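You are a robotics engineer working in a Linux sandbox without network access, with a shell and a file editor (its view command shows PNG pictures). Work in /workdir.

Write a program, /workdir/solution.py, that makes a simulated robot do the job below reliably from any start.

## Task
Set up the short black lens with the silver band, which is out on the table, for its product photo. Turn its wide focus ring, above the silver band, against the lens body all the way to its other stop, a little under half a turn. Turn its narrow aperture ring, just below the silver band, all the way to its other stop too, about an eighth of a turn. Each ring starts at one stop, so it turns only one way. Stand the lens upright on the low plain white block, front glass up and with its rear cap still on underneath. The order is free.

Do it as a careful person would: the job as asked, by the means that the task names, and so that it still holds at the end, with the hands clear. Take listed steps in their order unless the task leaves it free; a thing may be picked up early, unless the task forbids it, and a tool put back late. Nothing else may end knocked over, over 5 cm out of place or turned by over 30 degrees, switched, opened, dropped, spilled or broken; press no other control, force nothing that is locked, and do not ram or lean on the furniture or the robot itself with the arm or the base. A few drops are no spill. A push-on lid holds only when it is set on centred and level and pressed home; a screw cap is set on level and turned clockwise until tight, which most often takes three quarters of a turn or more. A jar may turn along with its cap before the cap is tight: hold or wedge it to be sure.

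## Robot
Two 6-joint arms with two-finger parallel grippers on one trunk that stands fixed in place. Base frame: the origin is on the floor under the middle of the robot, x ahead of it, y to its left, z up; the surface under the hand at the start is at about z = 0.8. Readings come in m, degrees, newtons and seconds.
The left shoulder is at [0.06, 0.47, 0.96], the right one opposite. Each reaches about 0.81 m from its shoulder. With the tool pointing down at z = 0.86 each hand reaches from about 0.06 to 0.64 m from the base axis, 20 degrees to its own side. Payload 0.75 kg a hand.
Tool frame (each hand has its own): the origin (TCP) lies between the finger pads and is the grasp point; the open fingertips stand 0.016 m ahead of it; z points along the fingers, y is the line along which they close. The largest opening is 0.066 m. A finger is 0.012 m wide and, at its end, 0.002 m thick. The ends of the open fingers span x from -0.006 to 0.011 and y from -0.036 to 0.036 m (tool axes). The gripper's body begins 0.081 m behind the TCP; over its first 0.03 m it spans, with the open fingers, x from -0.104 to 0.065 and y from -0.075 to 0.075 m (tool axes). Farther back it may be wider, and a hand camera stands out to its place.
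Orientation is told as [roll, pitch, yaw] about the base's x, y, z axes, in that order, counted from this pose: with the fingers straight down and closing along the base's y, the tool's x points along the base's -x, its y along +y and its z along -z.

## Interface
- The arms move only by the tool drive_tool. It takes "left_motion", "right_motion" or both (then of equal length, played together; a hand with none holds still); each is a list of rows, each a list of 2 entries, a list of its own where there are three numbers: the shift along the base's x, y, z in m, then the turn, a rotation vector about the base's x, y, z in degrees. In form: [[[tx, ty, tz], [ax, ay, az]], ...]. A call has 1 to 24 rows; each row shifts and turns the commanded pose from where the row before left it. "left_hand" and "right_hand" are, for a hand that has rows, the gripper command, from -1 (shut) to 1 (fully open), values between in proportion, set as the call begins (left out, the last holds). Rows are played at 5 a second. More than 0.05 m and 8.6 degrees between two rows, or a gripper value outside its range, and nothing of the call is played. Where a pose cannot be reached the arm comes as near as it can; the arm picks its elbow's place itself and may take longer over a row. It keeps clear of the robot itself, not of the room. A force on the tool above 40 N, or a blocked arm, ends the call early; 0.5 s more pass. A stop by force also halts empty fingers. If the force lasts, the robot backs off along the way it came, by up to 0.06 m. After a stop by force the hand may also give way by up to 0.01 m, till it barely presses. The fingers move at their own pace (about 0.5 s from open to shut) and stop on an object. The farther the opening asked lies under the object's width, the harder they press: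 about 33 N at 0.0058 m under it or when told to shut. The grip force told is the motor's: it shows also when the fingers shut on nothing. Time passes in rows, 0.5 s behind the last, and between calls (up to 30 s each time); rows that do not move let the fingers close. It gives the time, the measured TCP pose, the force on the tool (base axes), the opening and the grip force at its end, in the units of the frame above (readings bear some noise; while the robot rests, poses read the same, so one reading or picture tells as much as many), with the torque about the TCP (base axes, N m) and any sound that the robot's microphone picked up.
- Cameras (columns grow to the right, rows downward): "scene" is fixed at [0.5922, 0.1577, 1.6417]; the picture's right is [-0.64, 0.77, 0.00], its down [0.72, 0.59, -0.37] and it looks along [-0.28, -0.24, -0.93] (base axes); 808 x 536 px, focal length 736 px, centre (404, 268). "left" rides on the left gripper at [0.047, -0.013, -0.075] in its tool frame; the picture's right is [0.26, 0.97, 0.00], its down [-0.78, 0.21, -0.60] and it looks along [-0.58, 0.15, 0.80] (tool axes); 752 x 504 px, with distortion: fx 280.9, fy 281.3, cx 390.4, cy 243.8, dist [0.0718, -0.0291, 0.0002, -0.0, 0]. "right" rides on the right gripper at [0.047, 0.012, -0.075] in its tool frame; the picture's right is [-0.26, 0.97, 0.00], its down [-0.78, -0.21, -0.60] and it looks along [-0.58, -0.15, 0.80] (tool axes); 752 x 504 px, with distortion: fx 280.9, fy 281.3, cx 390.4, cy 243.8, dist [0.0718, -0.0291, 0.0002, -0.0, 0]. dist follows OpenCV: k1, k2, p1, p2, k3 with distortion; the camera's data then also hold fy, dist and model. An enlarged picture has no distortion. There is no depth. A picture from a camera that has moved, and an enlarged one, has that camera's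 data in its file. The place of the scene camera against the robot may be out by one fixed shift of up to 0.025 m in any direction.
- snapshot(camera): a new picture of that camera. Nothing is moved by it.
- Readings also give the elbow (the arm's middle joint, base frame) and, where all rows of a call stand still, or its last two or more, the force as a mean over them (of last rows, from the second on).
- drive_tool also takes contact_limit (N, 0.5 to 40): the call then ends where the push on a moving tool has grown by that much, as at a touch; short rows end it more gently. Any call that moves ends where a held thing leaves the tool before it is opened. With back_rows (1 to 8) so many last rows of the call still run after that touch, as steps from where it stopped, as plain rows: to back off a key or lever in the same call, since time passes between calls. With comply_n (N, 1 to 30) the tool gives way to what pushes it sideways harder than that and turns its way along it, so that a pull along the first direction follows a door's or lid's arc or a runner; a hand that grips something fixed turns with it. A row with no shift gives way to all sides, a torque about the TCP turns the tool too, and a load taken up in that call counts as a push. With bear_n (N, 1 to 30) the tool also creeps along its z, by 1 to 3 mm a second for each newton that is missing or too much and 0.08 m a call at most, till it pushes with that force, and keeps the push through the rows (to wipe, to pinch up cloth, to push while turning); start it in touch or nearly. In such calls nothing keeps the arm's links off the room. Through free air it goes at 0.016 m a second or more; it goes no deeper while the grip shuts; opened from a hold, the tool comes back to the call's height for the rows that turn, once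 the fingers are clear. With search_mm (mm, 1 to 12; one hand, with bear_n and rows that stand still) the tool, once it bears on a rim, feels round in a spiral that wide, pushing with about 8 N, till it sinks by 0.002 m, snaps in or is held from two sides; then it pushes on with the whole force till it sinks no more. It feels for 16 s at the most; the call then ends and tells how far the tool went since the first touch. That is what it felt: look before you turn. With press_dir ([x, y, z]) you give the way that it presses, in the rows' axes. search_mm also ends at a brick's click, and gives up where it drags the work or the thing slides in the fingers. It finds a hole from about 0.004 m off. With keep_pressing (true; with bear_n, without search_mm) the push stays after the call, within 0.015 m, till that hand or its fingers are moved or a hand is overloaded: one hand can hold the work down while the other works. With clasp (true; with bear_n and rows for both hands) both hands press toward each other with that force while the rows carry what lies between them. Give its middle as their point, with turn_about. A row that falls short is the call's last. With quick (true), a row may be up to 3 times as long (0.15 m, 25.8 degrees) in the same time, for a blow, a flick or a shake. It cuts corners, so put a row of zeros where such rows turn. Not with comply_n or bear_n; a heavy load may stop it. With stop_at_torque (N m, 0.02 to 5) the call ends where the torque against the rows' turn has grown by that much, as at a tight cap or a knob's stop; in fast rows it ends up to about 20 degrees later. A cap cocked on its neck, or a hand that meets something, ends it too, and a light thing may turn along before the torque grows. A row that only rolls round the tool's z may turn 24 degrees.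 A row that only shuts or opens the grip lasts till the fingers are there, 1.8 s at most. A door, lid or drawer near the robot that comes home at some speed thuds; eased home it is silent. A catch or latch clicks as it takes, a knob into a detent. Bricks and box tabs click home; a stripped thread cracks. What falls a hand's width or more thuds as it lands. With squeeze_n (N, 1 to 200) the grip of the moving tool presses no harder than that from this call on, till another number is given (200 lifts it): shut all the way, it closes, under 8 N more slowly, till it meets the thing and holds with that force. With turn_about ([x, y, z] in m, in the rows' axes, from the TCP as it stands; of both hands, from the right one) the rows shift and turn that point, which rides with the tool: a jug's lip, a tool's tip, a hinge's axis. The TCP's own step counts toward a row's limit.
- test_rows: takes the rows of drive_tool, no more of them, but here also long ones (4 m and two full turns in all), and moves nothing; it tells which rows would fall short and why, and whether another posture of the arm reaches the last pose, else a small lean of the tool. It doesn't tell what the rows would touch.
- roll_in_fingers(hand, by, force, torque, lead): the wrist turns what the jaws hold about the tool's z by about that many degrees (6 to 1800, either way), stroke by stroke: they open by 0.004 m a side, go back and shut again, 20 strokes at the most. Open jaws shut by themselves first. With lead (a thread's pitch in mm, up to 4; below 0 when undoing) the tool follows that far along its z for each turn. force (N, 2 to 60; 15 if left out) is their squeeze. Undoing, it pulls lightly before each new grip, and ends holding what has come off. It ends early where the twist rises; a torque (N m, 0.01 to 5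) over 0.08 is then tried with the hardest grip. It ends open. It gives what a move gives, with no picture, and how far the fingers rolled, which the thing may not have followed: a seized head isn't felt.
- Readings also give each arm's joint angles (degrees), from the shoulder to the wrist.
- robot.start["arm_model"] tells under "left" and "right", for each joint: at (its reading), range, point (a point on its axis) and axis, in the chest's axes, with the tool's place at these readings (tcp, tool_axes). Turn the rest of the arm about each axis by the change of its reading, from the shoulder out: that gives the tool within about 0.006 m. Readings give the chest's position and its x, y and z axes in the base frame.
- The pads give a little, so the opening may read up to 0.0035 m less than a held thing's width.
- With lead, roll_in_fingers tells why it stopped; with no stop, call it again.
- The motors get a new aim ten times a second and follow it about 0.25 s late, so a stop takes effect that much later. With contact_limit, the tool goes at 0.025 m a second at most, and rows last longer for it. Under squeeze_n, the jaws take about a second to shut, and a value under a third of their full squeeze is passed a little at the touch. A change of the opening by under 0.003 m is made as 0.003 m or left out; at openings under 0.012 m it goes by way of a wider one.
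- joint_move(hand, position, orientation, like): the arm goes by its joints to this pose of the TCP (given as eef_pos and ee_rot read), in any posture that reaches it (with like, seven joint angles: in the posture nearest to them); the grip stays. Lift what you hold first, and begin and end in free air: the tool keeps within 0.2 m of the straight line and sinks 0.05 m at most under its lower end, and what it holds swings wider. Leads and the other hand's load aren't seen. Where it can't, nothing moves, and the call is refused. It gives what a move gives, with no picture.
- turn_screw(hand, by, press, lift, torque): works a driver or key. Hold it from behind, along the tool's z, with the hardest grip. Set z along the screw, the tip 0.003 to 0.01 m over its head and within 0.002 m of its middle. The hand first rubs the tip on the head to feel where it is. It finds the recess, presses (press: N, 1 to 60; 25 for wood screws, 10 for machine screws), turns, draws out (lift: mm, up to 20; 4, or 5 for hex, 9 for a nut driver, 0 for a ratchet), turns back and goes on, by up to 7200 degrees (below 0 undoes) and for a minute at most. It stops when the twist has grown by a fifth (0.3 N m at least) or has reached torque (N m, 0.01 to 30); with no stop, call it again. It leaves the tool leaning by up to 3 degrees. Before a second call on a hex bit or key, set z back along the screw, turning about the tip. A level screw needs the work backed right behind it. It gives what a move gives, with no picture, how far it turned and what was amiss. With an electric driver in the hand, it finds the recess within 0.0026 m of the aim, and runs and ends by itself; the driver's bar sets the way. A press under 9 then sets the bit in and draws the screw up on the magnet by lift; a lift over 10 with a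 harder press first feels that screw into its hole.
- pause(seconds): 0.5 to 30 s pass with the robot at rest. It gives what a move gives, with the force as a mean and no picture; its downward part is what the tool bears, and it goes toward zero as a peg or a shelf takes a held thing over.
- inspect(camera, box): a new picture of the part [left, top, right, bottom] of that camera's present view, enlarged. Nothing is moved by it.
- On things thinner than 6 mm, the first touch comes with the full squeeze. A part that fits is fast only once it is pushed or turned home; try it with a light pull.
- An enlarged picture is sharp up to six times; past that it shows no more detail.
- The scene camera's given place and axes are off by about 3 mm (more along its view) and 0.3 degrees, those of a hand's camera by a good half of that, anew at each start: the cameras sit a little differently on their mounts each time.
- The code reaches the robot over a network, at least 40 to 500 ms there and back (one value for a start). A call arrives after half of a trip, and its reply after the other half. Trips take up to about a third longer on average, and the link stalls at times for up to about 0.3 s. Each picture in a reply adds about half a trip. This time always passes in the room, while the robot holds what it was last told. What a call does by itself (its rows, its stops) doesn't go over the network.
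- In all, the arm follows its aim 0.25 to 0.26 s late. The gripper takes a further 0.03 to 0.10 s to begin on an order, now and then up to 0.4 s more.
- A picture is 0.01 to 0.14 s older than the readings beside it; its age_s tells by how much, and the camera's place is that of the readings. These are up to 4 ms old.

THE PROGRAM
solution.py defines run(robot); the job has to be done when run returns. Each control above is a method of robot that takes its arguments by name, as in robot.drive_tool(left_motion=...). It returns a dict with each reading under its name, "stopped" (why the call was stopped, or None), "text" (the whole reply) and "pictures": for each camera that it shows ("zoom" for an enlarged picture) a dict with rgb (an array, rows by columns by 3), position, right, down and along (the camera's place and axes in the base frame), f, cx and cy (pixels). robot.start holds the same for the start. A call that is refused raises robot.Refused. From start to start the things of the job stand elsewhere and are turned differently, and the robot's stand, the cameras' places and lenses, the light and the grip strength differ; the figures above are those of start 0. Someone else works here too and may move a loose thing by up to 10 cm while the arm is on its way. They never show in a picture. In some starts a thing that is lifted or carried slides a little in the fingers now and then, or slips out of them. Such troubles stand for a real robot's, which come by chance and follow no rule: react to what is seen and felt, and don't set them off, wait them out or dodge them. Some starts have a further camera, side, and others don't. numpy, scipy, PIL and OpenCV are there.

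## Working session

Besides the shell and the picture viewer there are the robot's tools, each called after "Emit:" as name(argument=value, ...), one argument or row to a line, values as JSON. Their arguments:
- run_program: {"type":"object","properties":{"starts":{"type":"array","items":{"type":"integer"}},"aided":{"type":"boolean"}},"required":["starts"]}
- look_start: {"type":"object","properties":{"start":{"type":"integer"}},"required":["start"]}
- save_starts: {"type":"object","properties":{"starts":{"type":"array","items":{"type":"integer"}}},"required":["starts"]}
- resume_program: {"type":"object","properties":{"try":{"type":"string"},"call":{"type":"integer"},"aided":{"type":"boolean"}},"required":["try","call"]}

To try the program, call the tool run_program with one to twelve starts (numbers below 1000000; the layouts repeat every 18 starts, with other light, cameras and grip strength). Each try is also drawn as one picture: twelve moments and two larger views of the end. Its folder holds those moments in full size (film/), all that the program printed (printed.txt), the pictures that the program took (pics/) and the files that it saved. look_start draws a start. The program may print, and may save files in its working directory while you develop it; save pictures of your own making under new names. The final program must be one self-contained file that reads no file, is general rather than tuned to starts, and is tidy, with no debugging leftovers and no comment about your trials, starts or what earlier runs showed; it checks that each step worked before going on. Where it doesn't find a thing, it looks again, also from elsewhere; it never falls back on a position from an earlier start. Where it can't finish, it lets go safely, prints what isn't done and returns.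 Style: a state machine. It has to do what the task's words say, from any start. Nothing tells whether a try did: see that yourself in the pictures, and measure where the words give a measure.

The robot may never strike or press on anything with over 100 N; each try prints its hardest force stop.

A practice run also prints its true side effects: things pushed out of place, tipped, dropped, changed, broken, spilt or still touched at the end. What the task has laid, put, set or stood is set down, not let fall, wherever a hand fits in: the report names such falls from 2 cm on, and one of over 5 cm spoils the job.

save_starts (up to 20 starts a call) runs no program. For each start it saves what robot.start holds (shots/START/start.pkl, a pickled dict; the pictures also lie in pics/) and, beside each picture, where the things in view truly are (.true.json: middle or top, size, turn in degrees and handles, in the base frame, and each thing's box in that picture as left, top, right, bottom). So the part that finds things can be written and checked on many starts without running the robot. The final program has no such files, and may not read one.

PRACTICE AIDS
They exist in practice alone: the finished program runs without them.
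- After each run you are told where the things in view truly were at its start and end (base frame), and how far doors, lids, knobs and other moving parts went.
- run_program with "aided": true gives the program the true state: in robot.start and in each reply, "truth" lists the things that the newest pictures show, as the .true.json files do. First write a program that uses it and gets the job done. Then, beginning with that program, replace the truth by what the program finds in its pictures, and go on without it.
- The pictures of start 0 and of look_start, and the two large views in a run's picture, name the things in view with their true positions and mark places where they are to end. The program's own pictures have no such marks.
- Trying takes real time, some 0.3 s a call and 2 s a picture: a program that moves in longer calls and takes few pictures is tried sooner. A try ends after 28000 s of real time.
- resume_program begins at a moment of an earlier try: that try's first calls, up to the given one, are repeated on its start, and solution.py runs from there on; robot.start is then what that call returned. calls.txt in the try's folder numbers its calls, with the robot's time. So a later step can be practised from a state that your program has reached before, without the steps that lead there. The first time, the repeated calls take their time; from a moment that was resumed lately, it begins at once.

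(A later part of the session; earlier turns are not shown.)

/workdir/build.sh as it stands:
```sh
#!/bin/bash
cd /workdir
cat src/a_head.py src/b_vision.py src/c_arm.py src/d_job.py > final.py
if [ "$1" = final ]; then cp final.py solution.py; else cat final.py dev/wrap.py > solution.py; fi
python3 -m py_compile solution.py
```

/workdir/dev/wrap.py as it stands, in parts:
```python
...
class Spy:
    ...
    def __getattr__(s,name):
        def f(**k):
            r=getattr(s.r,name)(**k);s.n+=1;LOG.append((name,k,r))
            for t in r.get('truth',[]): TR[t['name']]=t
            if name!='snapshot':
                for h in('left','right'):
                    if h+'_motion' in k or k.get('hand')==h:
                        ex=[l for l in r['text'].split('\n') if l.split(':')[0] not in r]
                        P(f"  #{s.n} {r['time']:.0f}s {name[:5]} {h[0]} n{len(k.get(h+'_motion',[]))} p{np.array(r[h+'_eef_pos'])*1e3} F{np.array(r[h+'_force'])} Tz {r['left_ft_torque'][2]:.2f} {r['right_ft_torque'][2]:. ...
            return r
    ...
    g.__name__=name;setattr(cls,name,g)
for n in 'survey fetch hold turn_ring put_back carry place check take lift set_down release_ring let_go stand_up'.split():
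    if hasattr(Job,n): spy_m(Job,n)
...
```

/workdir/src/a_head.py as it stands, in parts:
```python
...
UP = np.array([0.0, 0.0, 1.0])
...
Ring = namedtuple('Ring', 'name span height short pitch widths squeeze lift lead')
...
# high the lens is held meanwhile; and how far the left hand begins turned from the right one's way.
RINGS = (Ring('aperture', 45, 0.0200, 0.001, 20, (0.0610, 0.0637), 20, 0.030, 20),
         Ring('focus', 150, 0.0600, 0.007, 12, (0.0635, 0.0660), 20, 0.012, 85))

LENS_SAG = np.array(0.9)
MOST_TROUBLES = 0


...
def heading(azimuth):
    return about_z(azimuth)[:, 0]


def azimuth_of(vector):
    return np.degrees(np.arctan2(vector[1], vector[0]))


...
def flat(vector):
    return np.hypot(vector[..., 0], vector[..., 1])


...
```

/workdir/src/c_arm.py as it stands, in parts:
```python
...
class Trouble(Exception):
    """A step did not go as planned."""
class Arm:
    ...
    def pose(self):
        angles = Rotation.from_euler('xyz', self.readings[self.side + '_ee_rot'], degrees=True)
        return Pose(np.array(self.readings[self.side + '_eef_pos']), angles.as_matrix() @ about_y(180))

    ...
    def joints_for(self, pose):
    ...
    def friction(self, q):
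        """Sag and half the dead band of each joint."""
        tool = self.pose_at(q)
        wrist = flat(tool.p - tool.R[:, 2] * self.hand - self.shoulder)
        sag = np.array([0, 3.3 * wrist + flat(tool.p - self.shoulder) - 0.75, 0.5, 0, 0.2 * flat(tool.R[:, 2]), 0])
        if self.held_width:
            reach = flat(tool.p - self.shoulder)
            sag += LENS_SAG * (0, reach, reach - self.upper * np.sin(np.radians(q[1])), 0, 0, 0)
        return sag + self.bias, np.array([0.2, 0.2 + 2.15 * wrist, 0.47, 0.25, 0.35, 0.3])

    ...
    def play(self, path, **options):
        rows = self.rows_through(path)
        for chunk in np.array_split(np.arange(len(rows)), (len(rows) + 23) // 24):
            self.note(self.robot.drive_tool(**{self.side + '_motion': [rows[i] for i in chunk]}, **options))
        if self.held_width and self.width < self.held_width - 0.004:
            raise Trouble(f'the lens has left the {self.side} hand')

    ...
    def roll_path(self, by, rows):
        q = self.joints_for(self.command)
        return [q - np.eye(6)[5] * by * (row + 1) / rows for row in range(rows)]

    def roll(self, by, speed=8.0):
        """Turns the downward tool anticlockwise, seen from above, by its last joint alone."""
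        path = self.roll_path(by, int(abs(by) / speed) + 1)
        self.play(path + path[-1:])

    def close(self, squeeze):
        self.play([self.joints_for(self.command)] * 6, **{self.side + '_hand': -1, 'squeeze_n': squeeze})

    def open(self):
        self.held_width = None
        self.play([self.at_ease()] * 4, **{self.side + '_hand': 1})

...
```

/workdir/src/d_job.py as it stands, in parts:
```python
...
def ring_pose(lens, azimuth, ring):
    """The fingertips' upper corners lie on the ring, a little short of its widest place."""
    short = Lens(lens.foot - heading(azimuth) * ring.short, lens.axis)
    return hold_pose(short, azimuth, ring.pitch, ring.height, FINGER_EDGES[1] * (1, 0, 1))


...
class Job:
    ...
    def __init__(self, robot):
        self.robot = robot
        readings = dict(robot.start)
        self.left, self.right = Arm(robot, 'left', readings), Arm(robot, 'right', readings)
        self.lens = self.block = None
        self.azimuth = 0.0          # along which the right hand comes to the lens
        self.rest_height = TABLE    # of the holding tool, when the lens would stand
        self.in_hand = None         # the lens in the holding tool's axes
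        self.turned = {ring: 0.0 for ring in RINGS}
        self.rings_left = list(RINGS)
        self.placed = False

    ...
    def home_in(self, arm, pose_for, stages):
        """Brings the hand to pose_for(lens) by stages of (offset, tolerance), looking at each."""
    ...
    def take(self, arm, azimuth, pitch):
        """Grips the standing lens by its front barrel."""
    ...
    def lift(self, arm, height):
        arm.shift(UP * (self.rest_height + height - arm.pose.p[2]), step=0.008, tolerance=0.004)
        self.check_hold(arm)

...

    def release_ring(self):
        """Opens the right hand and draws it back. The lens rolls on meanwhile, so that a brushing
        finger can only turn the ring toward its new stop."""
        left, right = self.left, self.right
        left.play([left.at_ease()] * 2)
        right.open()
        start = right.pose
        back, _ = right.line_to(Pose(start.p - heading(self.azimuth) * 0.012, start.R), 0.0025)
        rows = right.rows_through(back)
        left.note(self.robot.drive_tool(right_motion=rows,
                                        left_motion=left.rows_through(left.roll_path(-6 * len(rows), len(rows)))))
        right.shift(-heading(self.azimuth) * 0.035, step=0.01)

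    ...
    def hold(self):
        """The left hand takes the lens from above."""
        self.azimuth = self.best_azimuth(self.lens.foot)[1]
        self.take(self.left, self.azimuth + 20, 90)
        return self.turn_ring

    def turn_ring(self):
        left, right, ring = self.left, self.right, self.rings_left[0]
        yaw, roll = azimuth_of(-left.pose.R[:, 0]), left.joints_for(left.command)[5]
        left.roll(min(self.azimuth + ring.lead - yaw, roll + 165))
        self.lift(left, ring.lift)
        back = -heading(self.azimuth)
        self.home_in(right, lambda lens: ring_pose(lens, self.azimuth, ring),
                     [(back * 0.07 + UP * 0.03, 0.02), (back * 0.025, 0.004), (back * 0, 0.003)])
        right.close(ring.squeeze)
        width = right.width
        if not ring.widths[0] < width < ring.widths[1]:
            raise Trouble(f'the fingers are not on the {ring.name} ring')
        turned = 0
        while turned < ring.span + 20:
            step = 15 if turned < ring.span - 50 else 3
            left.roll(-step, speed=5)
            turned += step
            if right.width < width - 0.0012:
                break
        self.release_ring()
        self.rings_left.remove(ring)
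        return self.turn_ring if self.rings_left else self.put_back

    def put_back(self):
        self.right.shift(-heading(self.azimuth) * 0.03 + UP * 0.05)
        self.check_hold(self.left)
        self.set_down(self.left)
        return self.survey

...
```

```bash
cd /workdir; cat runs/008_start3/trace.txt | cut -c1-260; echo; cat dev/x1.py; cat runs/009_start3/printed.txt | cut -c1-220
```

```text
cal [0.3 0.9 1.7] 0.7741935483870968 [-1.6 -1.4  2.9] 0.7258064516129032
SURVEY []
  #1 4s joint r n0 p[ 357.9 -200.3 1019.9] F[ 7.7  8.8 -2. ] Tz -0.01 -0.04 w 66.0 66.0 q[ 42.3 -13.7 146.7   0.6 -31.2  -0.2]     cap[0.44, 0.09, 0.806] y-90.0 t0 foc 0.0 ap 0.0
  #2 5s joint l n0 p[ 287.5  214.7 1061.6] F[  8.8 -10.6   5.7] Tz 0.03 -0.02 w 66.0 66.0 q[ 48.3 -11.8 103.7   0.   75.    0.4]     cap[0.44, 0.09, 0.806] y-90.0 t0 foc 0.0 ap 0.0
 search_block v1 top[476.3 -82.  840. ] yaw 84 share 0.95 [0.47, -0.073, 0.82]
 search_lens v2 foot[443.8  83.3 811.1] tilt[-0.8 -1.5] share 0.88  cap[0.44, 0.09, 0.806] y-90.0 t0 foc 0.0 ap 0.0
HOLD []
TAKE ['left', 60, 90]
  #4 10s drive l n14 p[403.7 118.  989.9] F[-13.4  14.1  -6.8] Tz -0.06 0.00 w 66.0 66.0 q[46.6 25.3 68.  -2.4 83.8 78.3]     cap[0.44, 0.09, 0.806] y-90.0 t0 foc 0.0 ap 0.0
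  #5 13s drive l n13 p[445.   84.4 967.6] F[ 11.2 -11.7   5.5] Tz 0.02 0.04 w 66.0 66.0 q[ 45.   42.   43.5   0.1  94.3 105. ]     cap[0.44, 0.09, 0.806] y-90.0 t0 foc 0.0 ap 0.0
   move l miss[0.7 0.2 3.1] rot[-0.2 -0.1  0. ] bias[ 0.  -0.  -0.2 -0.   0.1  0. ]
 track_lens v3 foot[438.4 100.3 802.1] tilt[ 1.2 -2.6] share 0.95  cap[0.44, 0.09, 0.806] y-90.0 t0 foc 0.0 ap 0.0
  #7 17s drive l n13 p[440.9  97.6 918.8] F[-14.   13.2  -5.5] Tz 0.00 0.02 w 66.0 66.0 q[ 44.7  41.3  54.   -0.9  87.2 104.8]     cap[0.44, 0.09, 0.806] y-90.0 t0 foc 0.0 ap 0.0
   move l miss[0.1 0.7 0.3] rot[-0.1 -0.1  0. ] bias[ 0.  -0.2 -0.1 -0.   0.   0. ]
 track_lens v4 foot[439.5  98.6 801.5] tilt[ 1.2 -2.3] share 0.95  cap[0.44, 0.09, 0.806] y-90.0 t0 foc 0.0 ap 0.0
  #9 21s drive l n9 p[441.9  95.7 915.8] F[ 2.3 -1.7 -1. ] Tz -0.03 0.01 w 66.0 66.0 q[ 44.8  42.1  53.2  -0.9  87.4 104.7]     cap[0.44, 0.09, 0.806] y-90.0 t0 foc 0.0 ap 0.0
   move l miss[-0.1  0.1 -2.1] rot[ 0.3  0.1 -0.1] bias[ 0.  -0.  -0.1  0.   0.   0. ]
 track_lens v5 foot[439.5  98.5 801.5] tilt[ 1.3 -2.4] share 0.93  cap[0.44, 0.09, 0.806] y-90.0 t0 foc 0.0 ap 0.0
  #11 24s drive l n12 p[440.8  97.3 894.3] F[ 0.8 -1.3 -1.4] Tz 0.08 0.00 w 66.0 66.0 q[ 44.6  42.3  57.   -0.7  83.4 104.7]     cap[0.44, 0.09, 0.806] y-90.0 t0 foc 0.0 ap 0.0
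  #12 27s drive l n9 p[443.6  93.4 900.5] F[-15.   15.8  -3.8] Tz -0.01 -0.01 w 66.0 66.0 q[ 44.8  42.9  54.6  -0.8  84.7 104.9]     cap[0.44, 0.09, 0.806] y-90.0 t0 foc 0.0 ap 0.0
  #13 30s drive l n10 p[441.5  93.9 897.4] F[ 0.4 -0.7 -0.1] Tz -0.02 0.00 w 66.0 66.0 q[ 44.8  42.9  55.2  -0.7  84.4 104.8]     cap[0.44, 0.09, 0.806] y-90.0 t0 foc 0.0 ap 0.0
   move l miss[-0.5 -1.6  1.5] rot[-0.1  0.1 -0.1] bias[-0.  -0.1 -0.3 -0.   0.3  0. ]
 track_lens v6 foot[439.7  98.3 801.5] tilt[ 1.3 -2.4] share 0.89  cap[0.44, 0.09, 0.806] y-90.0 t0 foc 0.0 ap 0.0
  #15 33s drive l n6 p[441.6  93.7 897.5] F[ 2.2 -1.8  0.1] Tz 0.03 0.03 w 59.5 66.0 q[ 44.8  42.9  55.2  -0.7  84.4 104.8] -1    cap[0.44, 0.09, 0.806] y-90.0 t0 foc 0.0 ap 0.0
  #16 35s drive l n6 p[441.6  93.7 897.5] F[ 1.6 -2.2 -1.2] Tz 0.03 0.00 w 59.2 66.0 q[ 44.8  42.9  55.2  -0.7  84.3 104.8] -1    cap[0.44, 0.09, 0.806] y-90.0 t0 foc 0.0 ap 0.0
TURN_RING []
  #17 36s drive l n2 p[441.7  93.6 897.5] F[ 3.9 -5.3  0.7] Tz 0.00 0.00 w 59.2 66.0 q[ 44.8  42.9  55.3  -0.7  84.3 104.8]     cap[0.44, 0.09, 0.806] y-90.0 t0 foc 0.0 ap 0.0
LIFT ['left', 0.03]
  #18 39s drive l n12 p[441.   93.1 924. ] F[ 14.3 -14.1  -0.2] Tz 0.04 0.00 w 59.2 66.0 q[ 44.9  41.9  51.9  -0.5  88.5 104.8]     cap[0.439, 0.089, 0.832] y-90.0 t0 foc 0.0 ap 0.0
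   move l miss[-0.7 -0.5 -3.5] rot[-0.1  0.1 -0. ] bias[-0.  -0.1  0.  -0.  -0.   0. ]
 track_lens v7 foot[439.1  97.3 827.8] tilt[ 1.5 -2.3] share 0.88  cap[0.439, 0.089, 0.832] y-90.0 t0 foc 0.0 ap 0.0
  #20 44s drive r n18 p[374.   40.9 877.7] F[ 2.6  7.2 -3.7] Tz 0.02 0.01 w 59.2 66.0 q[ 66.1  35.8 102.2  44.9 -34.8 -27.3]     cap[0.439, 0.089, 0.832] y-90.0 t0 foc 0.0 ap 0.0
   move r miss[ 0.9  0.5 -3.6] rot[-0.1  0.1 -0.2] bias[-0.   0.4 -0.2  0.  -0.1  0. ]
 track_lens v8 foot[430.4 101.5 832.1] tilt[-1.7 -0.6] share 0.80  cap[0.439, 0.089, 0.832] y-90.0 t0 foc 0.0 ap 0.0
  #22 48s drive r n12 p[399.3  72.7 854. ] F[ 2.9  4.6 -4.2] Tz -0.02 0.06 w 59.2 66.0 q[ 65.3  44.7  90.7  46.7 -34.1 -33.2]     cap[0.439, 0.09, 0.834] y-90.0 t0 foc 0.0 ap 0.0
  #23 51s drive r n9 p[397.2  75.4 856.9] F[-0.9 -1.  -4.3] Tz 0.02 -0.13 w 59.2 66.0 q[ 65.8  44.7  90.4  47.5 -34.6 -33.9]     cap[0.439, 0.09, 0.834] y-90.0 t0 foc 0.0 ap 0.0
   move r miss[-0.3  1.2  1.6] rot[ 0.1 -0.1 -0.1] bias[-0.1  0.4 -0.2  0.   0.  -0. ]
 track_lens v9 foot[429.7 100.3 834. ] tilt[-1.4 -0.7] share 0.68  cap[0.439, 0.09, 0.834] y-90.0 t0 foc 0.0 ap 0.0
  #25 55s drive r n13 p[416.   88.9 858.6] F[-0.5  1.9 -0.8] Tz 0.02 0.16 w 59.2 66.0 q[ 64.2  47.1  84.3  49.3 -30.8 -37.1]     cap[0.439, 0.089, 0.835] y-90.0 t0 foc 0.0 ap 0.0
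   move r miss[-0.1 -0.2  1.3] rot[0.1 0.1 0.1] bias[-0.1  0.2 -0.2 -0.   0.1  0.1]
 track_lens v10 foot[431.   99.7 833.7] tilt[-2.  -0.7] share 0.65  cap[0.439, 0.089, 0.835] y-90.0 t0 foc 0.0 ap 0.0
  #27 60s drive r n6 p[413.9  89.9 858.7] F[ 0.3  4.6 -2.9] Tz -0.07 -0.27 w 58.8 0.0 q[ 64.5  47.1  84.4  49.5 -30.9 -37.1] -1    cap[0.461, 0.118, 0.842] y-90.0 t23 foc 0.0 ap 0.0
LET_GO []
  #28 62s drive r n4 p[414.2  89.9 858.9] F[ 0.   0.3 -1.1] Tz 0.00 0.11 w 58.8 66.0 q[ 64.4  47.1  84.4  49.4 -30.9 -37.1] 1    cap[0.458, 0.116, 0.842] y-91.0 t23 foc 0.0 ap 0.0
  #29 65s drive r n14 p[375.4  57.8 861. ] F[-2.7 -3.5 -0.8] Tz 0.01 -0.03 w 58.8 66.0 q[ 67.3  40.8  97.6  46.1 -37.3 -30.5]     cap[0.458, 0.115, 0.842] y-91.0 t22 foc 0.0 ap -0.0
   move r miss[-0.5  0.   2.1] rot[ 0.  -0.1 -0.2] bias[-0.   0.1 -0.1  0.1  0.1 -0. ]
  #30 67s drive r n4 p[375.4  58.  861.3] F[ 0.9  1.7 -1.4] Tz -0.03 0.03 w 58.8 66.0 q[ 67.3  40.8  97.6  46.  -37.3 -30.4] 1    cap[0.458, 0.115, 0.842] y-91.0 t22 foc 0.0 ap -0.0
  #31 72s drive r n21 p[375.4  58.8 962. ] F[0.5 1.5 0.2] Tz -0.03 0.00 w 58.8 66.0 q[ 67.3  28.4  96.6  62.5 -29.6 -49.7]     cap[0.457, 0.115, 0.842] y-91.0 t22 foc 0.0 ap -0.0
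   move r miss[0.  0.8 2. ] rot[ 0.5  0.  -0.2] bias[-0.   0.  -0.2  0.1  0.   0. ]
  #32 75s drive l n11 p[443.5  94.2 902. ] F[ 5.1 -3.8 -5.4] Tz 0.03 -0.02 w 58.8 66.0 q[ 44.8  42.7  54.7  -0.9  84.8 104.8]     cap[0.459, 0.116, 0.816] y-91.0 t22 foc 0.0 ap -0.0
   move l miss[ 1.5  0.4 -3.8] rot[ 0.1 -0.1 -0. ] bias[ 0.   0.1  0.  -0.  -0.2  0. ]
  #33 76s drive l n2 p[444.   93.4 901.6] F[-2.2  2.4  2.1] Tz 0.04 -0.02 w 58.8 66.0 q[ 44.8  42.7  54.7  -0.9  84.5 104.8]     cap[0.46, 0.115, 0.816] y-91.0 t22 foc 0.0 ap 0.0
  #34 77s drive l n2 p[444.8  92.7 901.1] F[-2.8  2.1  5.8] Tz 0.01 -0.05 w 58.8 66.0 q[ 44.8  42.3  55.6  -0.9  83.4 104.8]     cap[0.46, 0.114, 0.816] y-91.0 t23 foc 0.0 ap 0.0
  #35 79s drive l n2 p[444.8  92.2 900.8] F[ 12.9 -13.2  14. ] Tz 0.03 -0.04 w 58.8 66.0 q[ 44.8  42.3  55.7  -1.   83.1 104.8]     cap[0.461, 0.114, 0.816] y-91.0 t23 foc 0.0 ap 0.0
  #36 80s drive l n4 p[444.6  92.4 901. ] F[-4.2  3.8 -3.6] Tz 0.04 -0.04 w 66.0 66.0 q[ 44.9  42.3  55.6  -1.   83.3 104.8] 1    cap[0.464, 0.118, 0.806] y-93.0 t0 foc 0.0 ap 0.0
  #37 84s drive l n16 p[444.9  92.  960. ] F[ 15.8 -15.8   5.2] Tz -0.03 0.00 w 66.0 66.0 q[ 44.9  41.5  45.8  -0.9  93.8 104.7]     cap[0.464, 0.118, 0.806] y-93.0 t0 foc 0.0 ap 0.0
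   move l miss[ 0.3 -0.4 -0. ] rot[-0.2 -0.1  0.1] bias[ 0.   0.1  0.1 -0.  -0.3 -0. ]
  #38 86s joint r n0 p[ 357.7 -200.3 1020.9] F[ 7.9 10.1 -5.6] Tz -0.02 -0.06 w 66.0 66.0 q[ 42.4 -13.7 146.8   0.7 -31.8  -0.5]     cap[0.464, 0.118, 0.806] y-93.0 t0 foc 0.0 ap 0.0
  #39 89s joint l n0 p[ 289.4  216.3 1061.1] F[ 7.8 -9.9  6.8] Tz 0.08 -0.04 w 66.0 66.0 q[ 47.8 -11.8 103.8   0.2  74.9   0.1]     cap[0.464, 0.118, 0.806] y-93.0 t0 foc 0.0 ap 0.0

import numpy as np,cv2
np.set_printoptions(precision=1,suppress=True,linewidth=200)
Z=[[0,0,0],[0,0,0]]
def show(tag,r):
    T={t['name']:t for t in r.get('truth',[])};c=T.get('rear lens cap',{})
    ex=[l for l in r['text'].split('\n') if l.split(':')[0] not in r and 'allow a turn' not in l]
    print(tag,'R',np.array(r['right_eef_pos'])*1e3,'w %.1f g %.0f'%(r['right_width']*1e3,r['right_grasp_force']),'Tz',r['left_ft_torque'][2],r['right_ft_torque'][2],'q6',r['left_joint angles'][6],c.get('centre'),c.get('tilt'),'ap',T.get('fixed telephoto aperture ring',{}).get('now'),'foc',T.get('focus ring',{}).get('now'),r['stopped'] or '',ex or '')
def run(robot):
    print(list(robot.start))
    d=np.array([.766,.643,0])*.0055
    r=robot.drive_tool(right_motion=[[(d/2).tolist(),[0,0,0]]]*2+[Z]);show('adv',r)
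    robot.snapshot(camera='right')
    for n in(5,10,20):
        r=robot.drive_tool(right_motion=[Z]*6,right_hand=-1,squeeze_n=n);show(f'sq{n}',r)
    robot.snapshot(camera='right')
    for i in range(20):
        r=robot.drive_tool(left_motion=[[[0,0,0],[0,0,-3]],Z]);show(f'roll{3*i+3}',r)
    robot.snapshot(camera='right')
['stopped', 'text', 'time', 'left_eef_pos', 'left_ee_rot', 'left_force', 'left_ft_torque', 'left_width', 'left_grasp_force', 'left_joint angles', 'left_elbow', 'right_eef_pos', 'right_ee_rot', 'right_force', 'right_ft_to
adv R [420.   92.  865.5] w 66.0 g 0 Tz 0.0 -0.12 q6 104.8 [0.44, 0.09, 0.835] 0 ap 0.2 foc 0.0  
sq5 R [421.8  91.9 866.1] w 62.6 g 7 Tz -0.04 0.01 q6 104.7 [0.44, 0.091, 0.835] 0 ap -0.0 foc 0.0  
sq10 R [421.9  91.9 866.1] w 62.6 g 10 Tz -0.08 0.02 q6 104.7 [0.44, 0.091, 0.835] 0 ap -0.0 foc 0.0  
sq20 R [422.1  92.1 866.5] w 62.2 g 19 Tz -0.09 0.28 q6 104.6 [0.44, 0.091, 0.835] 1 ap -0.0 foc 0.0  
roll3 R [422.2  92.1 866.5] w 62.2 g 19 Tz 0.08 0.14 q6 102.2 [0.441, 0.091, 0.836] 1 ap 1.2 foc 0.0  
roll6 R [422.3  92.1 866.5] w 62.2 g 19 Tz 0.01 0.14 q6 99.1 [0.441, 0.091, 0.836] 1 ap 4.3 foc 0.0  
roll9 R [422.3  92.1 866.5] w 62.2 g 19 Tz 0.04 0.13 q6 96.0 [0.441, 0.091, 0.836] 1 ap 7.3 foc 0.1  
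roll12 R [422.4  92.  866.6] w 62.2 g 18 Tz 0.09 0.08 q6 93.3 [0.441, 0.091, 0.836] 1 ap 10.1 foc 0.1  
roll15 R [422.5  91.9 866.6] w 62.2 g 18 Tz 0.07 0.1 q6 90.2 [0.441, 0.091, 0.835] 1 ap 13.1 foc 0.1  
roll18 R [422.6  91.9 866.6] w 62.2 g 18 Tz 0.04 0.12 q6 87.0 [0.441, 0.091, 0.835] 1 ap 16.3 foc 0.1  
roll21 R [422.7  91.8 866.5] w 62.2 g 19 Tz 0.07 0.04 q6 84.1 [0.442, 0.091, 0.835] 1 ap 19.2 foc 0.1  
roll24 R [422.8  91.8 866.4] w 62.2 g 19 Tz 0.07 0.03 q6 81.2 [0.442, 0.091, 0.835] 1 ap 22.1 foc 0.1  
roll27 R [422.9  91.7 866.3] w 62.2 g 19 Tz 0.02 0.07 q6 78.0 [0.442, 0.091, 0.835] 1 ap 25.2 foc 0.1  
roll30 R [422.9  91.7 866.3] w 62.2 g 18 Tz 0.06 0.01 q6 75.4 [0.442, 0.091, 0.835] 1 ap 27.9 foc 0.1  
roll33 R [422.9  91.7 865.9] w 62.2 g 19 Tz 0.05 0.04 q6 72.1 [0.442, 0.091, 0.835] 1 ap 31.1 foc 0.1  
roll36 R [422.9  91.3 865.3] w 62.2 g 19 Tz 0.04 0.01 q6 68.9 [0.442, 0.091, 0.834] 1 ap 34.2 foc 0.1  
roll39 R [422.8  91.4 865.3] w 62.2 g 18 Tz 0.08 -0.04 q6 66.0 [0.442, 0.091, 0.834] 1 ap 37.0 foc 0.1  
roll42 R [422.8  91.4 865.3] w 62.2 g 18 Tz 0.05 0.08 q6 63.0 [0.442, 0.091, 0.834] 1 ap 40.1 foc 0.1  
roll45 R [422.8  91.4 865.3] w 62.2 g 18 Tz 0.0 0.02 q6 59.8 [0.442, 0.091, 0.834] 1 ap 43.3 foc 0.1  
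roll48 R [422.8  91.5 865.3] w 62.2 g 18 Tz 0.29 -0.11 q6 57.5 [0.442, 0.091, 0.834] 1 ap 45.0 foc 0.1  
roll51 R [422.8  91.5 865.4] w 61.9 g 18 Tz 0.36 -0.18 q6 55.0 [0.442, 0.091, 0.834] 0 ap 45.0 foc 0.1  
roll54 R [422.7  91.6 865.4] w 61.9 g 17 Tz 0.45 -0.16 q6 52.3 [0.443, 0.091, 0.834] 1 ap 45.0 foc 0.1  
roll57 R [422.5  91.7 865.3] w 61.9 g 18 Tz 0.15 -0.18 q6 48.5 [0.443, 0.092, 0.834] 1 ap 45.0 foc 0.1  
roll60 R [422.8  91.5 865.3] w 59.8 g 19 Tz 0.15 -0.34 q6 45.4 [0.446, 0.094, 0.833] 1 ap 42.4 foc 0.1  
```

```bash
cd /workdir; cat runs/005_start3/printed.txt | cut -c1-240 | tail -80
```

```text
calib right [-2.4214 -0.1413  2.4516] 0.35241014573363316
[ 55.8166  16.3633   0.     119.2789  -0.0276 -33.5996  -0.021 ] 7.035633723026025e-12
jm right t 3.7 p [0.3656, -0.0166, 0.9714] lag [ 0.12  0.34 -0.03 -0.37  0.1   0.52] F [0.5, 2.6, 6.4] T [-0.23, 0.26, -0.05] w 0.066 0.1 q [ 55.9  16.7 119.3  -0.4 -33.5   0.5]  
settle left [[1.6, 2.6, 1.1]] [ 0.8 -0.8  0.5]
   left t 6.7 p [0.4422, 0.0934, 0.9871] lag [ 0.28 -0.32  0.99 -0.74 -0.17  0.03] F [-20.1, 20.4, -9.5] T [-0.33, -0.17, -0.05] w 0.066 0.0 q [ 45.   40.1  43.   -1.   96.9 101.1]  
look 1 left foot [0.4523 0.1078 0.7981] tilt [-9.6 -6.5] in tool [-13.9   0.3 189.3] [ 0.167  0.072 -0.983] good 116 0.84  L[0.44, 0.09, 0.848] y-90.0 t0 cap[0.44, 0.09, 0.806] y-90.0 t0 foc 0.0 ap 0.0
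settle left [[-1.2, -2.7, 0.0], [-2.4, -0.2, -6.3], [4.9, -3.7, 8.1], [2.6, -0.6, 3.9], [0.5, 0.7, 0.7]] [ 0.  -0.1  0.3]
   left t 15.2 p [0.4263, 0.0916, 0.9517] lag [ 0.43  2.65 -1.95 -1.04  2.02  0.19] F [13.3, -16.0, 1.3] T [-0.03, -0.2, -0.05] w 0.066 0.1 q [ 50.3  35.3  59.1 -11.7  84.5 167.4]  
look 2 left foot [0.4499 0.1088 0.7969] tilt [-7.4 -6.9] in tool [ -0.1   3.2 157.3] [ 0.021 -0.033 -0.999] good 137 0.75  L[0.44, 0.09, 0.848] y-90.0 t0 cap[0.44, 0.09, 0.806] y-90.0 t0 foc 0.0 ap 0.0
settle left [[-1.1, 1.0, -1.9], [2.7, -3.7, 5.1], [-0.3, 0.1, -3.0], [-4.4, 5.0, -1.6], [0.2, -0.5, 1.9]] [-0.2  0.1  0.1]
   left t 21.9 p [0.4326, 0.0935, 0.9278] lag [ 0.47  2.84 -1.47 -0.91  2.5   0.27] F [-1.1, 1.1, -5.4] T [0.25, 0.28, 0.03] w 0.066 0.0 q [ 49.1  37.9  58.8 -10.1  83.6 166.1]  
look 3 left foot [0.4471 0.1085 0.7985] tilt [-5.3 -7.8] in tool [ -0.6   2.4 131.4] [ 0.033 -0.025 -0.999] good 136 0.71  L[0.44, 0.09, 0.848] y-90.0 t0 cap[0.44, 0.09, 0.806] y-90.0 t0 foc 0.0 ap 0.0
settle left [[-1.8, 4.1, -0.5], [1.2, -0.1, -0.3], [1.4, -0.8, -0.4], [-1.1, 0.3, -0.3], [-0.9, 1.0, -0.4]] [0.2 0.2 0. ]
   left t 28.7 p [0.4353, 0.0949, 0.9096] lag [ 0.42  0.52 -0.67 -1.05  1.59  0.04] F [-10.2, 11.1, 0.2] T [0.2, 0.1, -0.01] w 0.066 0.1 q [ 48.5  40.9  57.   -9.3  84.8 165.3]  
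look 4 left foot [0.439  0.099  0.8001] tilt [ 1.4 -2.3] in tool [  7.9  10.5 108.7] [-0.041 -0.147 -0.988] good 130 0.88  L[0.44, 0.09, 0.848] y-90.0 t0 cap[0.44, 0.09, 0.806] y-90.0 t0 foc 0.0 ap 0.0
settle left [[0.4, -1.3, 0.1], [-1.2, 0.0, -0.5], [-0.8, 1.1, -0.9], [-0.6, 1.0, -0.9], [0.5, 0.3, -0.2]] [-0.  -0.   0.1]
   left t 36.0 p [0.4413, 0.0964, 0.8928] lag [ 0.52  0.62 -0.6  -1.02  1.63  0.89] F [-6.9, 6.0, 1.2] T [0.31, 0.2, 0.03] w 0.066 0.0 q [ 44.7  42.6  56.7  -0.7  83.4 160.7]  
look 5 left foot [0.4383 0.0973 0.8003] tilt [ 2.2 -1.9] in tool [ 2.4  1.8 92.7] [-0.002 -0.017 -1.   ] good 126 0.87  L[0.44, 0.09, 0.848] y-90.0 t0 cap[0.44, 0.09, 0.806] y-90.0 t0 foc 0.0 ap 0.0
grip left t 39.2 p [0.4417, 0.0962, 0.8932] lag [ 0.44  0.77 -0.92 -0.92  1.83  0.59] F [-18.3, 16.9, -1.0] T [-0.28, -0.18, 0.01] w 0.0592 6.1 q [ 44.6  42.7  56.4  -0.6  83.6 160.4]  
grip left t 41.2 p [0.442, 0.0957, 0.8933] lag [ 0.48  0.79 -1.02 -0.92  1.63  0.59] F [-11.0, 9.9, -0.6] T [-0.39, -0.16, 0.03] w 0.0588 32.0 q [ 44.6  42.7  56.3  -0.6  83.4 160.4]  
look 6 left foot [0.439  0.0973 0.8001] tilt [ 2.3 -2. ] in tool [ 1.6  1.5 93.1] [ 0.003 -0.017 -1.   ] good 119 0.84  L[0.441, 0.09, 0.848] y-90.0 t0 cap[0.441, 0.09, 0.806] y-90.0 t0 foc 0.0 ap 0.0
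settle left [[-0.4, 0.9, -8.8], [2.0, -0.6, 2.8], [0.7, -0.8, -0.1], [-0.1, 0.0, -0.9], [-0.1, -0.5, -3.8]] [0.  0.2 0. ]
   left t 49.1 p [0.4419, 0.0952, 0.9245] lag [ 0.47  0.91 -1.04 -1.02  1.51  0.49] F [-3.0, 3.0, 0.2] T [0.34, 0.2, 0.04] w 0.0588 31.6 q [ 44.6  42.   51.6  -0.5  89.  160.3]  
look 7 left foot [0.4392 0.0967 0.8313] tilt [ 2.2 -1.9] in tool [ 2.   1.2 93. ] [-0.001 -0.013 -1.   ] good 119 0.87  L[0.441, 0.089, 0.879] y-90.0 t0 cap[0.441, 0.089, 0.837] y-90.0 t0 foc 0.0 ap 0.0
settle right [[-0.0, -1.1, -3.5]] [ 0.   0.  -0.1]
   right t 51.9 p [0.3909, 0.0189, 0.8891] lag [ 0.15  0.29  1.07  0.37 -0.05 -0.37] F [-7.7, -10.0, 6.8] T [-0.33, 0.18, 0.04] w 0.066 0.1 q [ 55.7  34.7 109.6  -1.  -42.6   3.6]  
look 8 right foot [0.4287 0.1019 0.8325] tilt [-0.8 -0.8] in tool [ 38.9  12.4 100.3] [-0.974  0.056 -0.218] good 370 0.72  L[0.441, 0.09, 0.878] y-90.0 t0 cap[0.441, 0.09, 0.836] y-90.0 t0 foc 0.0 ap 0.0
settle right [[0.8, -0.3, -1.5], [-0.4, -0.5, -2.7], [1.1, 1.4, 0.5], [-1.0, 1.0, -0.7], [-1.1, 1.0, -0.5]] [-0.4 -0.4  0.3]
   right t 58.9 p [0.3929, 0.0523, 0.8927] lag [ 0.28  2.66 -0.32  0.13  0.18  0.04] F [3.8, 7.0, -7.4] T [0.08, -0.04, 0.04] w 0.066 0.1 q [ 58.2  37.8 102.3   3.3 -39.1  -3. ]  
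look 9 right foot [0.4293 0.1015 0.8311] tilt [-0.7 -1. ] in tool [49.7 -2.  73.2] [-0.978 -0.012 -0.209] good 387 0.71  L[0.441, 0.09, 0.876] y-90.0 t1 cap[0.441, 0.09, 0.834] y-90.0 t1 foc 0.0 ap 0.0
settle right [[2.8, 0.7, -2.6], [-0.1, -0.8, -3.6], [-0.4, 0.1, 1.3], [-2.2, 0.8, 0.8], [-2.0, 0.8, 0.8]] [-0.1 -0.2  0.1]
   right t 65.6 p [0.4039, 0.068, 0.8929] lag [ 0.33  0.49  0.51  0.36  0.13 -0.66] F [-5.8, -8.9, 4.5] T [0.17, -0.09, -0.07] w 0.066 0.1 q [ 58.   40.2  97.1   3.4 -36.7  -2.7]  
look 10 right foot [0.4299 0.1007 0.8294] tilt [-0.8 -0.8] in tool [55.3 -2.9 53.7] [-0.979 -0.002 -0.202] good 358 0.77  L[0.441, 0.09, 0.875] y-90.0 t1 cap[0.441, 0.09, 0.833] y-90.0 t1 foc 0.0 ap 0.0
settle right [[-0.5, -0.6, 0.5], [0.7, 0.5, 0.2]] [ 0.3  0.3 -0.3]
   right t 69.6 p [0.4173, 0.0819, 0.8911] lag [ 0.36  0.48  0.56  0.67  0.1  -0.36] F [-7.8, -12.2, 5.0] T [0.24, -0.12, -0.07] w 0.066 0.1 q [ 57.7  42.8  91.8   3.6 -33.7  -2.4]  
look 11 right foot [0.4306 0.1002 0.8287] tilt [-0.8 -0.8] in tool [57.7 -0.9 35.3] [-0.978  0.008 -0.206] good 321 0.82  L[0.441, 0.09, 0.875] y-90.0 t1 cap[0.441, 0.091, 0.833] y-90.0 t1 foc 6.3 ap 0.0
grip right t 72.4 p [0.4177, 0.082, 0.8909] lag [ 0.28  0.56  0.46  0.47  0.2  -0.26] F [-6.6, -9.0, 3.6] T [0.35, -0.09, -0.01] w 0.0653 12.7 q [ 57.6  42.9  91.7   3.4 -33.6  -2.3]  
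look 12 right foot [0.4307 0.1005 0.8283] tilt [-0.8 -0.8] in tool [57.9 -0.7 35.3] [-0.978  0.008 -0.207] good 313 0.81  L[0.442, 0.091, 0.874] y-90.0 t1 cap[0.441, 0.091, 0.832] y-90.0 t1 foc 6.4 ap 0.0
roll left t 74.8 p [0.4433, 0.0966, 0.9196] lag [ 0.29  1.33 -0.84 -1.02  1.31  0.89] F [-1.6, 2.5, -4.0] T [-0.22, -0.07, 0.06] w 0.0588 31.6 q [ 44.4  42.5  51.7  -0.5  88.8 150.7]  
     right t 74.8 p [0.4178, 0.0822, 0.8908] lag [ 0.28  0.58  0.36  0.47  0.2  -0.26] F [-6.2, -7.1, 4.1] T [0.32, -0.06, 0.01] w 0.0653 12.7 q [ 57.6  42.9  91.6   3.4 -33.6  -2.3]  
roll left t 76.6 p [0.4437, 0.0968, 0.9198] lag [ 0.32  1.41 -0.94 -1.12  1.41  1.09] F [-5.2, 6.4, -5.7] T [-0.24, -0.14, 0.13] w 0.0588 32.3 q [ 44.5  42.5  51.7  -0.6  88.9 140.9]  
     right t 76.6 p [0.4177, 0.0824, 0.8907] lag [ 0.33  0.64  0.36  0.47  0.2  -0.16] F [-4.7, -6.4, 2.9] T [0.24, 0.0, -0.03] w 0.0653 13.1 q [ 57.7  43.   91.6   3.4 -33.6  -2.2]  
roll left t 78.4 p [0.4439, 0.0969, 0.918] lag [ 0.27  1.34 -0.56 -1.12  0.91  0.79] F [12.8, -11.4, 0.9] T [0.21, -0.09, 0.05] w 0.0588 32.1 q [ 44.4  42.5  52.   -0.6  88.4 130.6]  
     right t 78.4 p [0.4174, 0.0822, 0.8892] lag [ 0.33  0.72  0.32  0.47  0.3  -0.06] F [-4.4, -5.4, 2.3] T [0.29, -0.02, 0.03] w 0.0653 13.6 q [ 57.7  43.1  91.5   3.4 -33.5  -2.1]  
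look 13 right foot [0.4302 0.1009 0.8264] tilt [-0.5 -1.1] in tool [57.7 -0.3 35.5] [-0.977  0.003 -0.212] good 313 0.75  L[0.441, 0.091, 0.872] y-120.0 t1 cap[0.441, 0.091, 0.83] y-120.0 t1 foc 36.2 ap 0.0
roll left t 80.8 p [0.4437, 0.0967, 0.9152] lag [ 0.27  1.4  -0.04 -1.12  0.31  0.99] F [6.2, -4.3, -2.3] T [-0.08, 0.04, 0.06] w 0.0588 31.3 q [ 44.4  42.5  52.6  -0.6  87.8 120.8]  
     right t 80.8 p [0.4169, 0.0824, 0.8866] lag [0.34 0.94 0.26 0.37 0.4  0.14] F [-3.9, -3.9, 3.3] T [0.01, 0.17, -0.06] w 0.0653 12.6 q [ 57.7  43.3  91.5   3.3 -33.4  -1.9]  
roll left t 82.6 p [0.4442, 0.0965, 0.9149] lag [ 0.28  1.31  0.06 -1.12  0.01  0.89] F [15.1, -13.8, 2.0] T [0.29, 0.1, 0.03] w 0.0588 31.8 q [ 44.4  42.4  52.7  -0.6  87.5 110.7]  
     right t 82.6 p [0.4172, 0.0822, 0.8863] lag [0.29 0.98 0.26 0.37 0.4  0.14] F [-3.7, -3.2, 2.2] T [0.08, 0.07, -0.05] w 0.0653 12.7 q [ 57.6  43.3  91.5   3.3 -33.4  -1.9]  
roll left t 84.3 p [0.4441, 0.0964, 0.912] lag [ 0.25  1.21  0.76 -1.02 -0.69  0.79] F [20.0, -19.2, 1.5] T [0.14, -0.09, 0.04] w 0.0588 31.8 q [ 44.4  42.3  53.4  -0.5  86.8 100.6]  
     right t 84.3 p [0.4165, 0.0821, 0.8836] lag [0.35 1.17 0.29 0.27 0.5  0.14] F [-3.6, -2.1, 0.5] T [0.18, 0.15, -0.05] w 0.0653 12.7 q [ 57.7  43.5  91.5   3.2 -33.3  -1.9]  
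look 14 right foot [0.4266 0.0973 0.8293] tilt [1.5 1.4] in tool [49.8 -0.2 30.1] [-0.986  0.002 -0.168] good 338 0.26  L[0.44, 0.091, 0.866] y-150.0 t1 cap[0.44, 0.091, 0.824] y-150.0 t1 foc 66.2 ap 0.0
roll left t 86.7 p [0.444, 0.0966, 0.912] lag [ 0.22  1.21  0.86 -0.92 -0.69  0.59] F [3.7, -2.0, -5.2] T [-0.16, -0.49, 0.04] w 0.0588 31.1 q [44.4 42.3 53.5 -0.4 86.8 90.4]  
     right t 86.7 p [0.4161, 0.0825, 0.8836] lag [0.37 1.19 0.26 0.27 0.5  0.34] F [-2.2, -2.4, 1.3] T [-0.08, 0.36, -0.06] w 0.0653 13.1 q [ 57.7  43.6  91.5   3.2 -33.3  -1.7]  
roll left t 88.5 p [0.444, 0.0965, 0.9122] lag [ 0.17  1.22  0.86 -0.82 -0.69  0.49] F [3.0, -3.3, -5.4] T [-0.21, -0.44, 0.05] w 0.0588 31.7 q [44.3 42.3 53.5 -0.3 86.8 80.3]  
     right t 88.5 p [0.4158, 0.0828, 0.8836] lag [0.43 1.21 0.26 0.27 0.5  0.44] F [-2.2, -1.3, 1.0] T [-0.11, 0.39, -0.04] w 0.0653 13.1 q [ 57.8  43.6  91.5   3.2 -33.3  -1.6]  
roll left t 90.3 p [0.4439, 0.0965, 0.9123] lag [ 0.15  1.22  0.86 -0.82 -0.79  0.69] F [16.9, -15.4, -1.1] T [0.06, -0.16, 0.05] w 0.0588 32.1 q [44.3 42.3 53.5 -0.3 86.7 70.5]  
     right t 90.3 p [0.4156, 0.083, 0.8836] lag [0.45 1.22 0.26 0.27 0.4  0.44] F [-1.8, -0.7, 1.0] T [0.06, 0.35, -0.05] w 0.0653 12.8 q [ 57.8  43.6  91.5   3.2 -33.4  -1.6]  
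look 15 right foot [0.4257 0.0983 0.8292] tilt [1.9 1.8] in tool [50.2 -0.6 30.2] [-0.988  0.004 -0.157] good 346 0.23  L[0.439, 0.092, 0.867] y-180.0 t1 cap[0.439, 0.092, 0.825] y-180.0 t1 foc 96.2 ap 0.0
roll left t 92.7 p [0.4436, 0.0965, 0.9118] lag [ 0.05  1.09  1.16 -0.32 -0.99  0.29] F [16.2, -15.5, -0.9] T [-0.04, -0.22, 0.09] w 0.0588 31.6 q [44.2 42.2 53.8  0.2 86.5 60.1]  
     right t 92.7 p [0.4151, 0.0833, 0.8831] lag [0.49 1.24 0.26 0.27 0.5  0.44] F [-2.1, -0.1, 0.7] T [-0.03, 0.35, -0.02] w 0.0653 12.4 q [ 57.8  43.6  91.5   3.2 -33.3  -1.6]  
roll left t 94.5 p [0.4433, 0.0965, 0.9118] lag [ 0.02  1.02  1.19 -0.22 -0.99  0.29] F [4.5, -4.9, -6.3] T [-0.18, -0.46, 0.05] w 0.0588 32.0 q [44.2 42.1 53.8  0.3 86.5 50.1]  
     right t 94.5 p [0.4149, 0.0836, 0.8832] lag [0.53 1.28 0.17 0.17 0.5  0.34] F [-2.0, -0.6, 0.8] T [-0.19, 0.36, 0.0] w 0.0653 13.2 q [ 57.9  43.6  91.4   3.1 -33.3  -1.7]  
roll left t 96.3 p [0.443, 0.0964, 0.9121] lag [-0.    0.96  1.24 -0.12 -0.89  0.39] F [0.5, -1.4, -7.2] T [-0.25, -0.52, 0.08] w 0.0588 31.9 q [44.1 42.1 53.8  0.4 86.6 40.2]  
     right t 96.3 p [0.4147, 0.0838, 0.8835] lag [0.53 1.25 0.16 0.17 0.5  0.24] F [-2.1, 0.1, 1.3] T [-0.19, 0.43, -0.03] w 0.0653 12.9 q [ 57.9  43.6  91.4   3.1 -33.3  -1.8]  
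look 16 right foot [0.4249 0.1    0.8303] tilt [ 0.5 -0.4] in tool [48.9 -0.1 30.8] [-0.98  -0.003 -0.201] good 329 0.24  L[0.439, 0.093, 0.867] y150.0 t1 cap[0.438, 0.093, 0.825] y150.0 t1 foc 126.5 ap 0.0
roll left t 98.8 p [0.4428, 0.0963, 0.9125] lag [-0.05  1.02  1.16  0.08 -0.79  0.29] F [3.0, -2.5, -5.7] T [-0.2, -0.42, 0.04] w 0.0588 31.5 q [44.1 42.1 53.8  0.6 86.7 30.1]  
     right t 98.8 p [0.4145, 0.0841, 0.8839] lag [0.57 1.25 0.16 0.17 0.4  0.24] F [-2.2, 1.0, 0.7] T [-0.18, 0.28, 0.02] w 0.0653 13.3 q [ 57.9  43.6  91.4   3.1 -33.4  -1.8]  
roll left t 100.6 p [0.4419, 0.0966, 0.9127] lag [-0.05  0.97  1.12  0.18 -0.49  0.09] F [-10.9, 8.9, -9.5] T [-0.27, -0.48, 0.06] w 0.0588 32.1 q [44.1 42.1 53.7  0.7 87.  19.9]  
     right t 100.6 p [0.4138, 0.0847, 0.8842] lag [0.65 1.26 0.16 0.07 0.4  0.14] F [-1.7, 0.7, 1.6] T [-0.24, 0.35, 0.02] w 0.0653 12.8 q [ 58.   43.6  91.4   3.  -33.4  -1.9]  
roll left t 102.4 p [0.4434, 0.0988, 0.9135] lag [-0.37  0.99  0.95  0.28 -0.19  1.29] F [-12.9, 14.2, -12.3] T [-0.3, -0.29, 0.31] w 0.0588 31.9 q [43.8 42.1 53.5  0.8 87.3 11.1]  
     right t 102.4 p [0.4136, 0.085, 0.8846] lag [ 0.66  1.26  0.09  0.17  0.3  -0.16] F [-2.1, 2.1, 0.0] T [-0.08, 0.03, -0.16] w 0.0639 13.0 q [ 58.   43.6  91.3   3.1 -33.5  -2.2]  
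look 17 right foot [0.4269 0.1006 0.8251] tilt [2.6 5.1] in tool [55.  -2.3 33. ] [-0.995  0.012 -0.099] good 355 0.18  L[0.439, 0.096, 0.868] y122.0 t1 cap[0.438, 0.096, 0.826] y122.0 t1 foc 150.0 ap 0.0
roll left t 104.8 p [0.4469, 0.1021, 0.914] lag [-0.83  1.03  0.77  0.08 -0.09  0.79] F [-9.1, 12.6, -10.5] T [-0.11, -0.34, 0.16] w 0.0588 31.4 q [43.3 42.2 53.4  0.6 87.4  0.6]  
     right t 104.8 p [0.4144, 0.0844, 0.885] lag [ 0.59  1.2   0.13  0.07  0.3  -0.26] F [-2.4, 0.4, 0.1] T [-0.05, 0.04, -0.08] w 0.0602 14.4 q [ 57.9  43.6  91.3   3.  -33.5  -2.3]  
look 18 right foot [0.4316 0.1044 0.8302] tilt [-2.7 -2.1] in tool [49.2 -2.8 37.6] [-0.968  0.017 -0.251] good 330 0.13  L[0.443, 0.1, 0.869] y111.0 t1 cap[0.443, 0.1, 0.827] y111.0 t1 foc 150.0 ap 0.0
roll left t 107.3 p [0.45, 0.1056, 0.9143] lag [-1.18  1.08  0.66 -0.32  0.01 -0.01] F [-5.5, 11.5, -9.3] T [-0.08, -0.27, 0.04] w 0.0588 31.7 q [ 43.   42.2  53.3   0.2  87.5 -10.2]  
     right t 107.3 p [0.4148, 0.0841, 0.885] lag [ 0.53  1.18  0.16 -0.03  0.3  -0.26] F [-1.5, -0.1, 0.6] T [0.0, -0.07, 0.02] w 0.0547 13.4 q [ 57.8  43.5  91.4   2.9 -33.5  -2.3]  
look 19 right foot [0.43   0.1041 0.8315] tilt [ 2.2 -2.6] in tool [48.2 -1.1 36.3] [-0.975 -0.06  -0.213] good 333 0.16  L[0.447, 0.104, 0.869] y101.0 t1 cap[0.446, 0.104, 0.827] y101.0 t1 foc 150.0 ap 0.0
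look 20 left foot [0.4417 0.1024 0.8283] tilt [ 1.  -6.5] in tool [-2.3 -7.4 86.1] [-0.05  -0.066 -0.997] good 152 0.19  L[0.447, 0.104, 0.869] y101.0 t1 cap[0.446, 0.104, 0.827] y101.0 t1 foc 150.0 ap 0.0
```

```bash
cd /workdir; cp -r src src_v1; python3 - <<'E'
import re
p='src/a_head.py';s=open(p).read()
s=s.replace("""RINGS = (Ring('aperture', 45, 0.0200, 0.001, 20, (0.0610, 0.0637), 20, 0.030, 20),
         Ring('focus', 150, 0.0600, 0.007, 12, (0.0635, 0.0660), 20, 0.012, 85))

LENS_SAG = np.array(0.9)
MOST_TROUBLES = 0
""","""RINGS = (Ring('aperture', 45, 0.0240, -0.007, 20, (0.0610, 0.0637), 20, 0.028, 20),
         Ring('focus', 150, 0.0600, 0.006, 12, (0.0630, 0.0660), 15, 0.012, 85))

STOP_TWIST = 0.15   # N m beyond the wrist's own friction
MOST_TROUBLES = 2
""")
open(p,'w').write(s)
p='src/c_arm.py';s=open(p).read()
s=s.replace("sag += LENS_SAG * (0, reach, reach - self.upper * np.sin(np.radians(q[1])), 0, 0, 0)","sag[1:3] += 0.9 * reach, 0.9 * (reach - self.upper * np.sin(np.radians(q[1])))")
s=s.replace("""        self.play(path + path[-1:])
""","""        self.play(path + path[-1:] * 2)
""")
open(p,'w').write(s)
p='src/d_job.py';s=open(p).read()
a=s.index("    def turn_ring(self):");b=s.index("    def put_back(self):")
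s=s[:a]+'''    def pinch(self):
        """The left wrist winds up for the turn, and the right hand takes the next ring."""
        left, right, ring = self.left, self.right, self.rings_left[0]
        yaw, roll = azimuth_of(-left.pose.R[:, 0]), left.joints_for(left.command)[5]
        left.roll(min(self.azimuth - self.sense[ring] * ring.lead - yaw, roll + 165))
        self.lift(left, ring.lift)
        if flat(self.in_hand.foot + self.in_hand.axis * ring.height) > 0.007:
            raise Trouble('the lens sits askew in the left hand')
        back = -heading(self.azimuth)
        self.home_in(right, lambda lens: ring_pose(lens, self.azimuth, ring),
                     [(back * 0.07 + UP * 0.03, 0.02), (back * 0.028, 0.004), (back * 0, 0.003)])
        for squeeze in (5, ring.squeeze):
            right.close(squeeze)
            if not ring.widths[0] < right.width < ring.widths[1]:
                raise Trouble(f'the fingers are not on the {ring.name} ring')
        return self.turn_ring

    def turn_ring(self):
        """Rolls the lens in small steps until its ring, which is held still, is felt at a stop."""
        left, right, ring = self.left, self.right, self.rings_left[0]
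        sense, width, twists, felt = self.sense[ring], right.width, [0.05], 0
        for _ in range((ring.span + 24) // 3):
            step = sense * (1.5 if felt else 3)
            left.roll(step)
            self.turned[ring] += step
            twists.append(-sense * left.twist)
            felt = felt + 1 if twists[-1] > np.median(twists) + STOP_TWIST else 0
            if felt == 2 or right.width < width - 0.001:
                break
        self.release_ring(sense)
        if not felt:
            print(f'no stop felt at the {ring.name} ring')
        elif self.turned[ring] * sense < ring.span / 2:
            self.sense[ring] = -sense
        else:
            self.rings_left.remove(ring)
        return self.pinch if self.rings_left else self.put_back

'''+s[b:]
s=s.replace("""        self.take(self.left, self.azimuth + 20, 90)
        return self.turn_ring""","""        self.take(self.left, self.azimuth + 20, 90)
        return self.pinch""")
s=s.replace("def release_ring(self):","def release_ring(self, sense):").replace("left.roll_path(-6 * len(rows), len(rows))","left.roll_path(6 * sense * len(rows), len(rows))")
s=s.replace("""        self.turned = {ring: 0.0 for ring in RINGS}
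""","""        self.turned = {ring: 0.0 for ring in RINGS}     # how far the lens has rolled in each ring
        self.sense = {ring: -1 for ring in RINGS}       # and which way it is to roll
""")
open(p,'w').write(s)
p='dev/wrap.py';s=open(p).read()
s=s.replace("'survey fetch hold turn_ring","'survey fetch hold pinch turn_ring")
s=s.replace("if l.split(':')[0] not in r]","if l.split(':')[0] not in r and 'allow a turn' not in l]")
s=s.replace("r=getattr(s.r,name)(**k);s.n+=1","assert s.n<900\n            r=getattr(s.r,name)(**k);s.n+=1")
open(p,'w').write(s)
E
./build.sh
```

```text
(no output)
```

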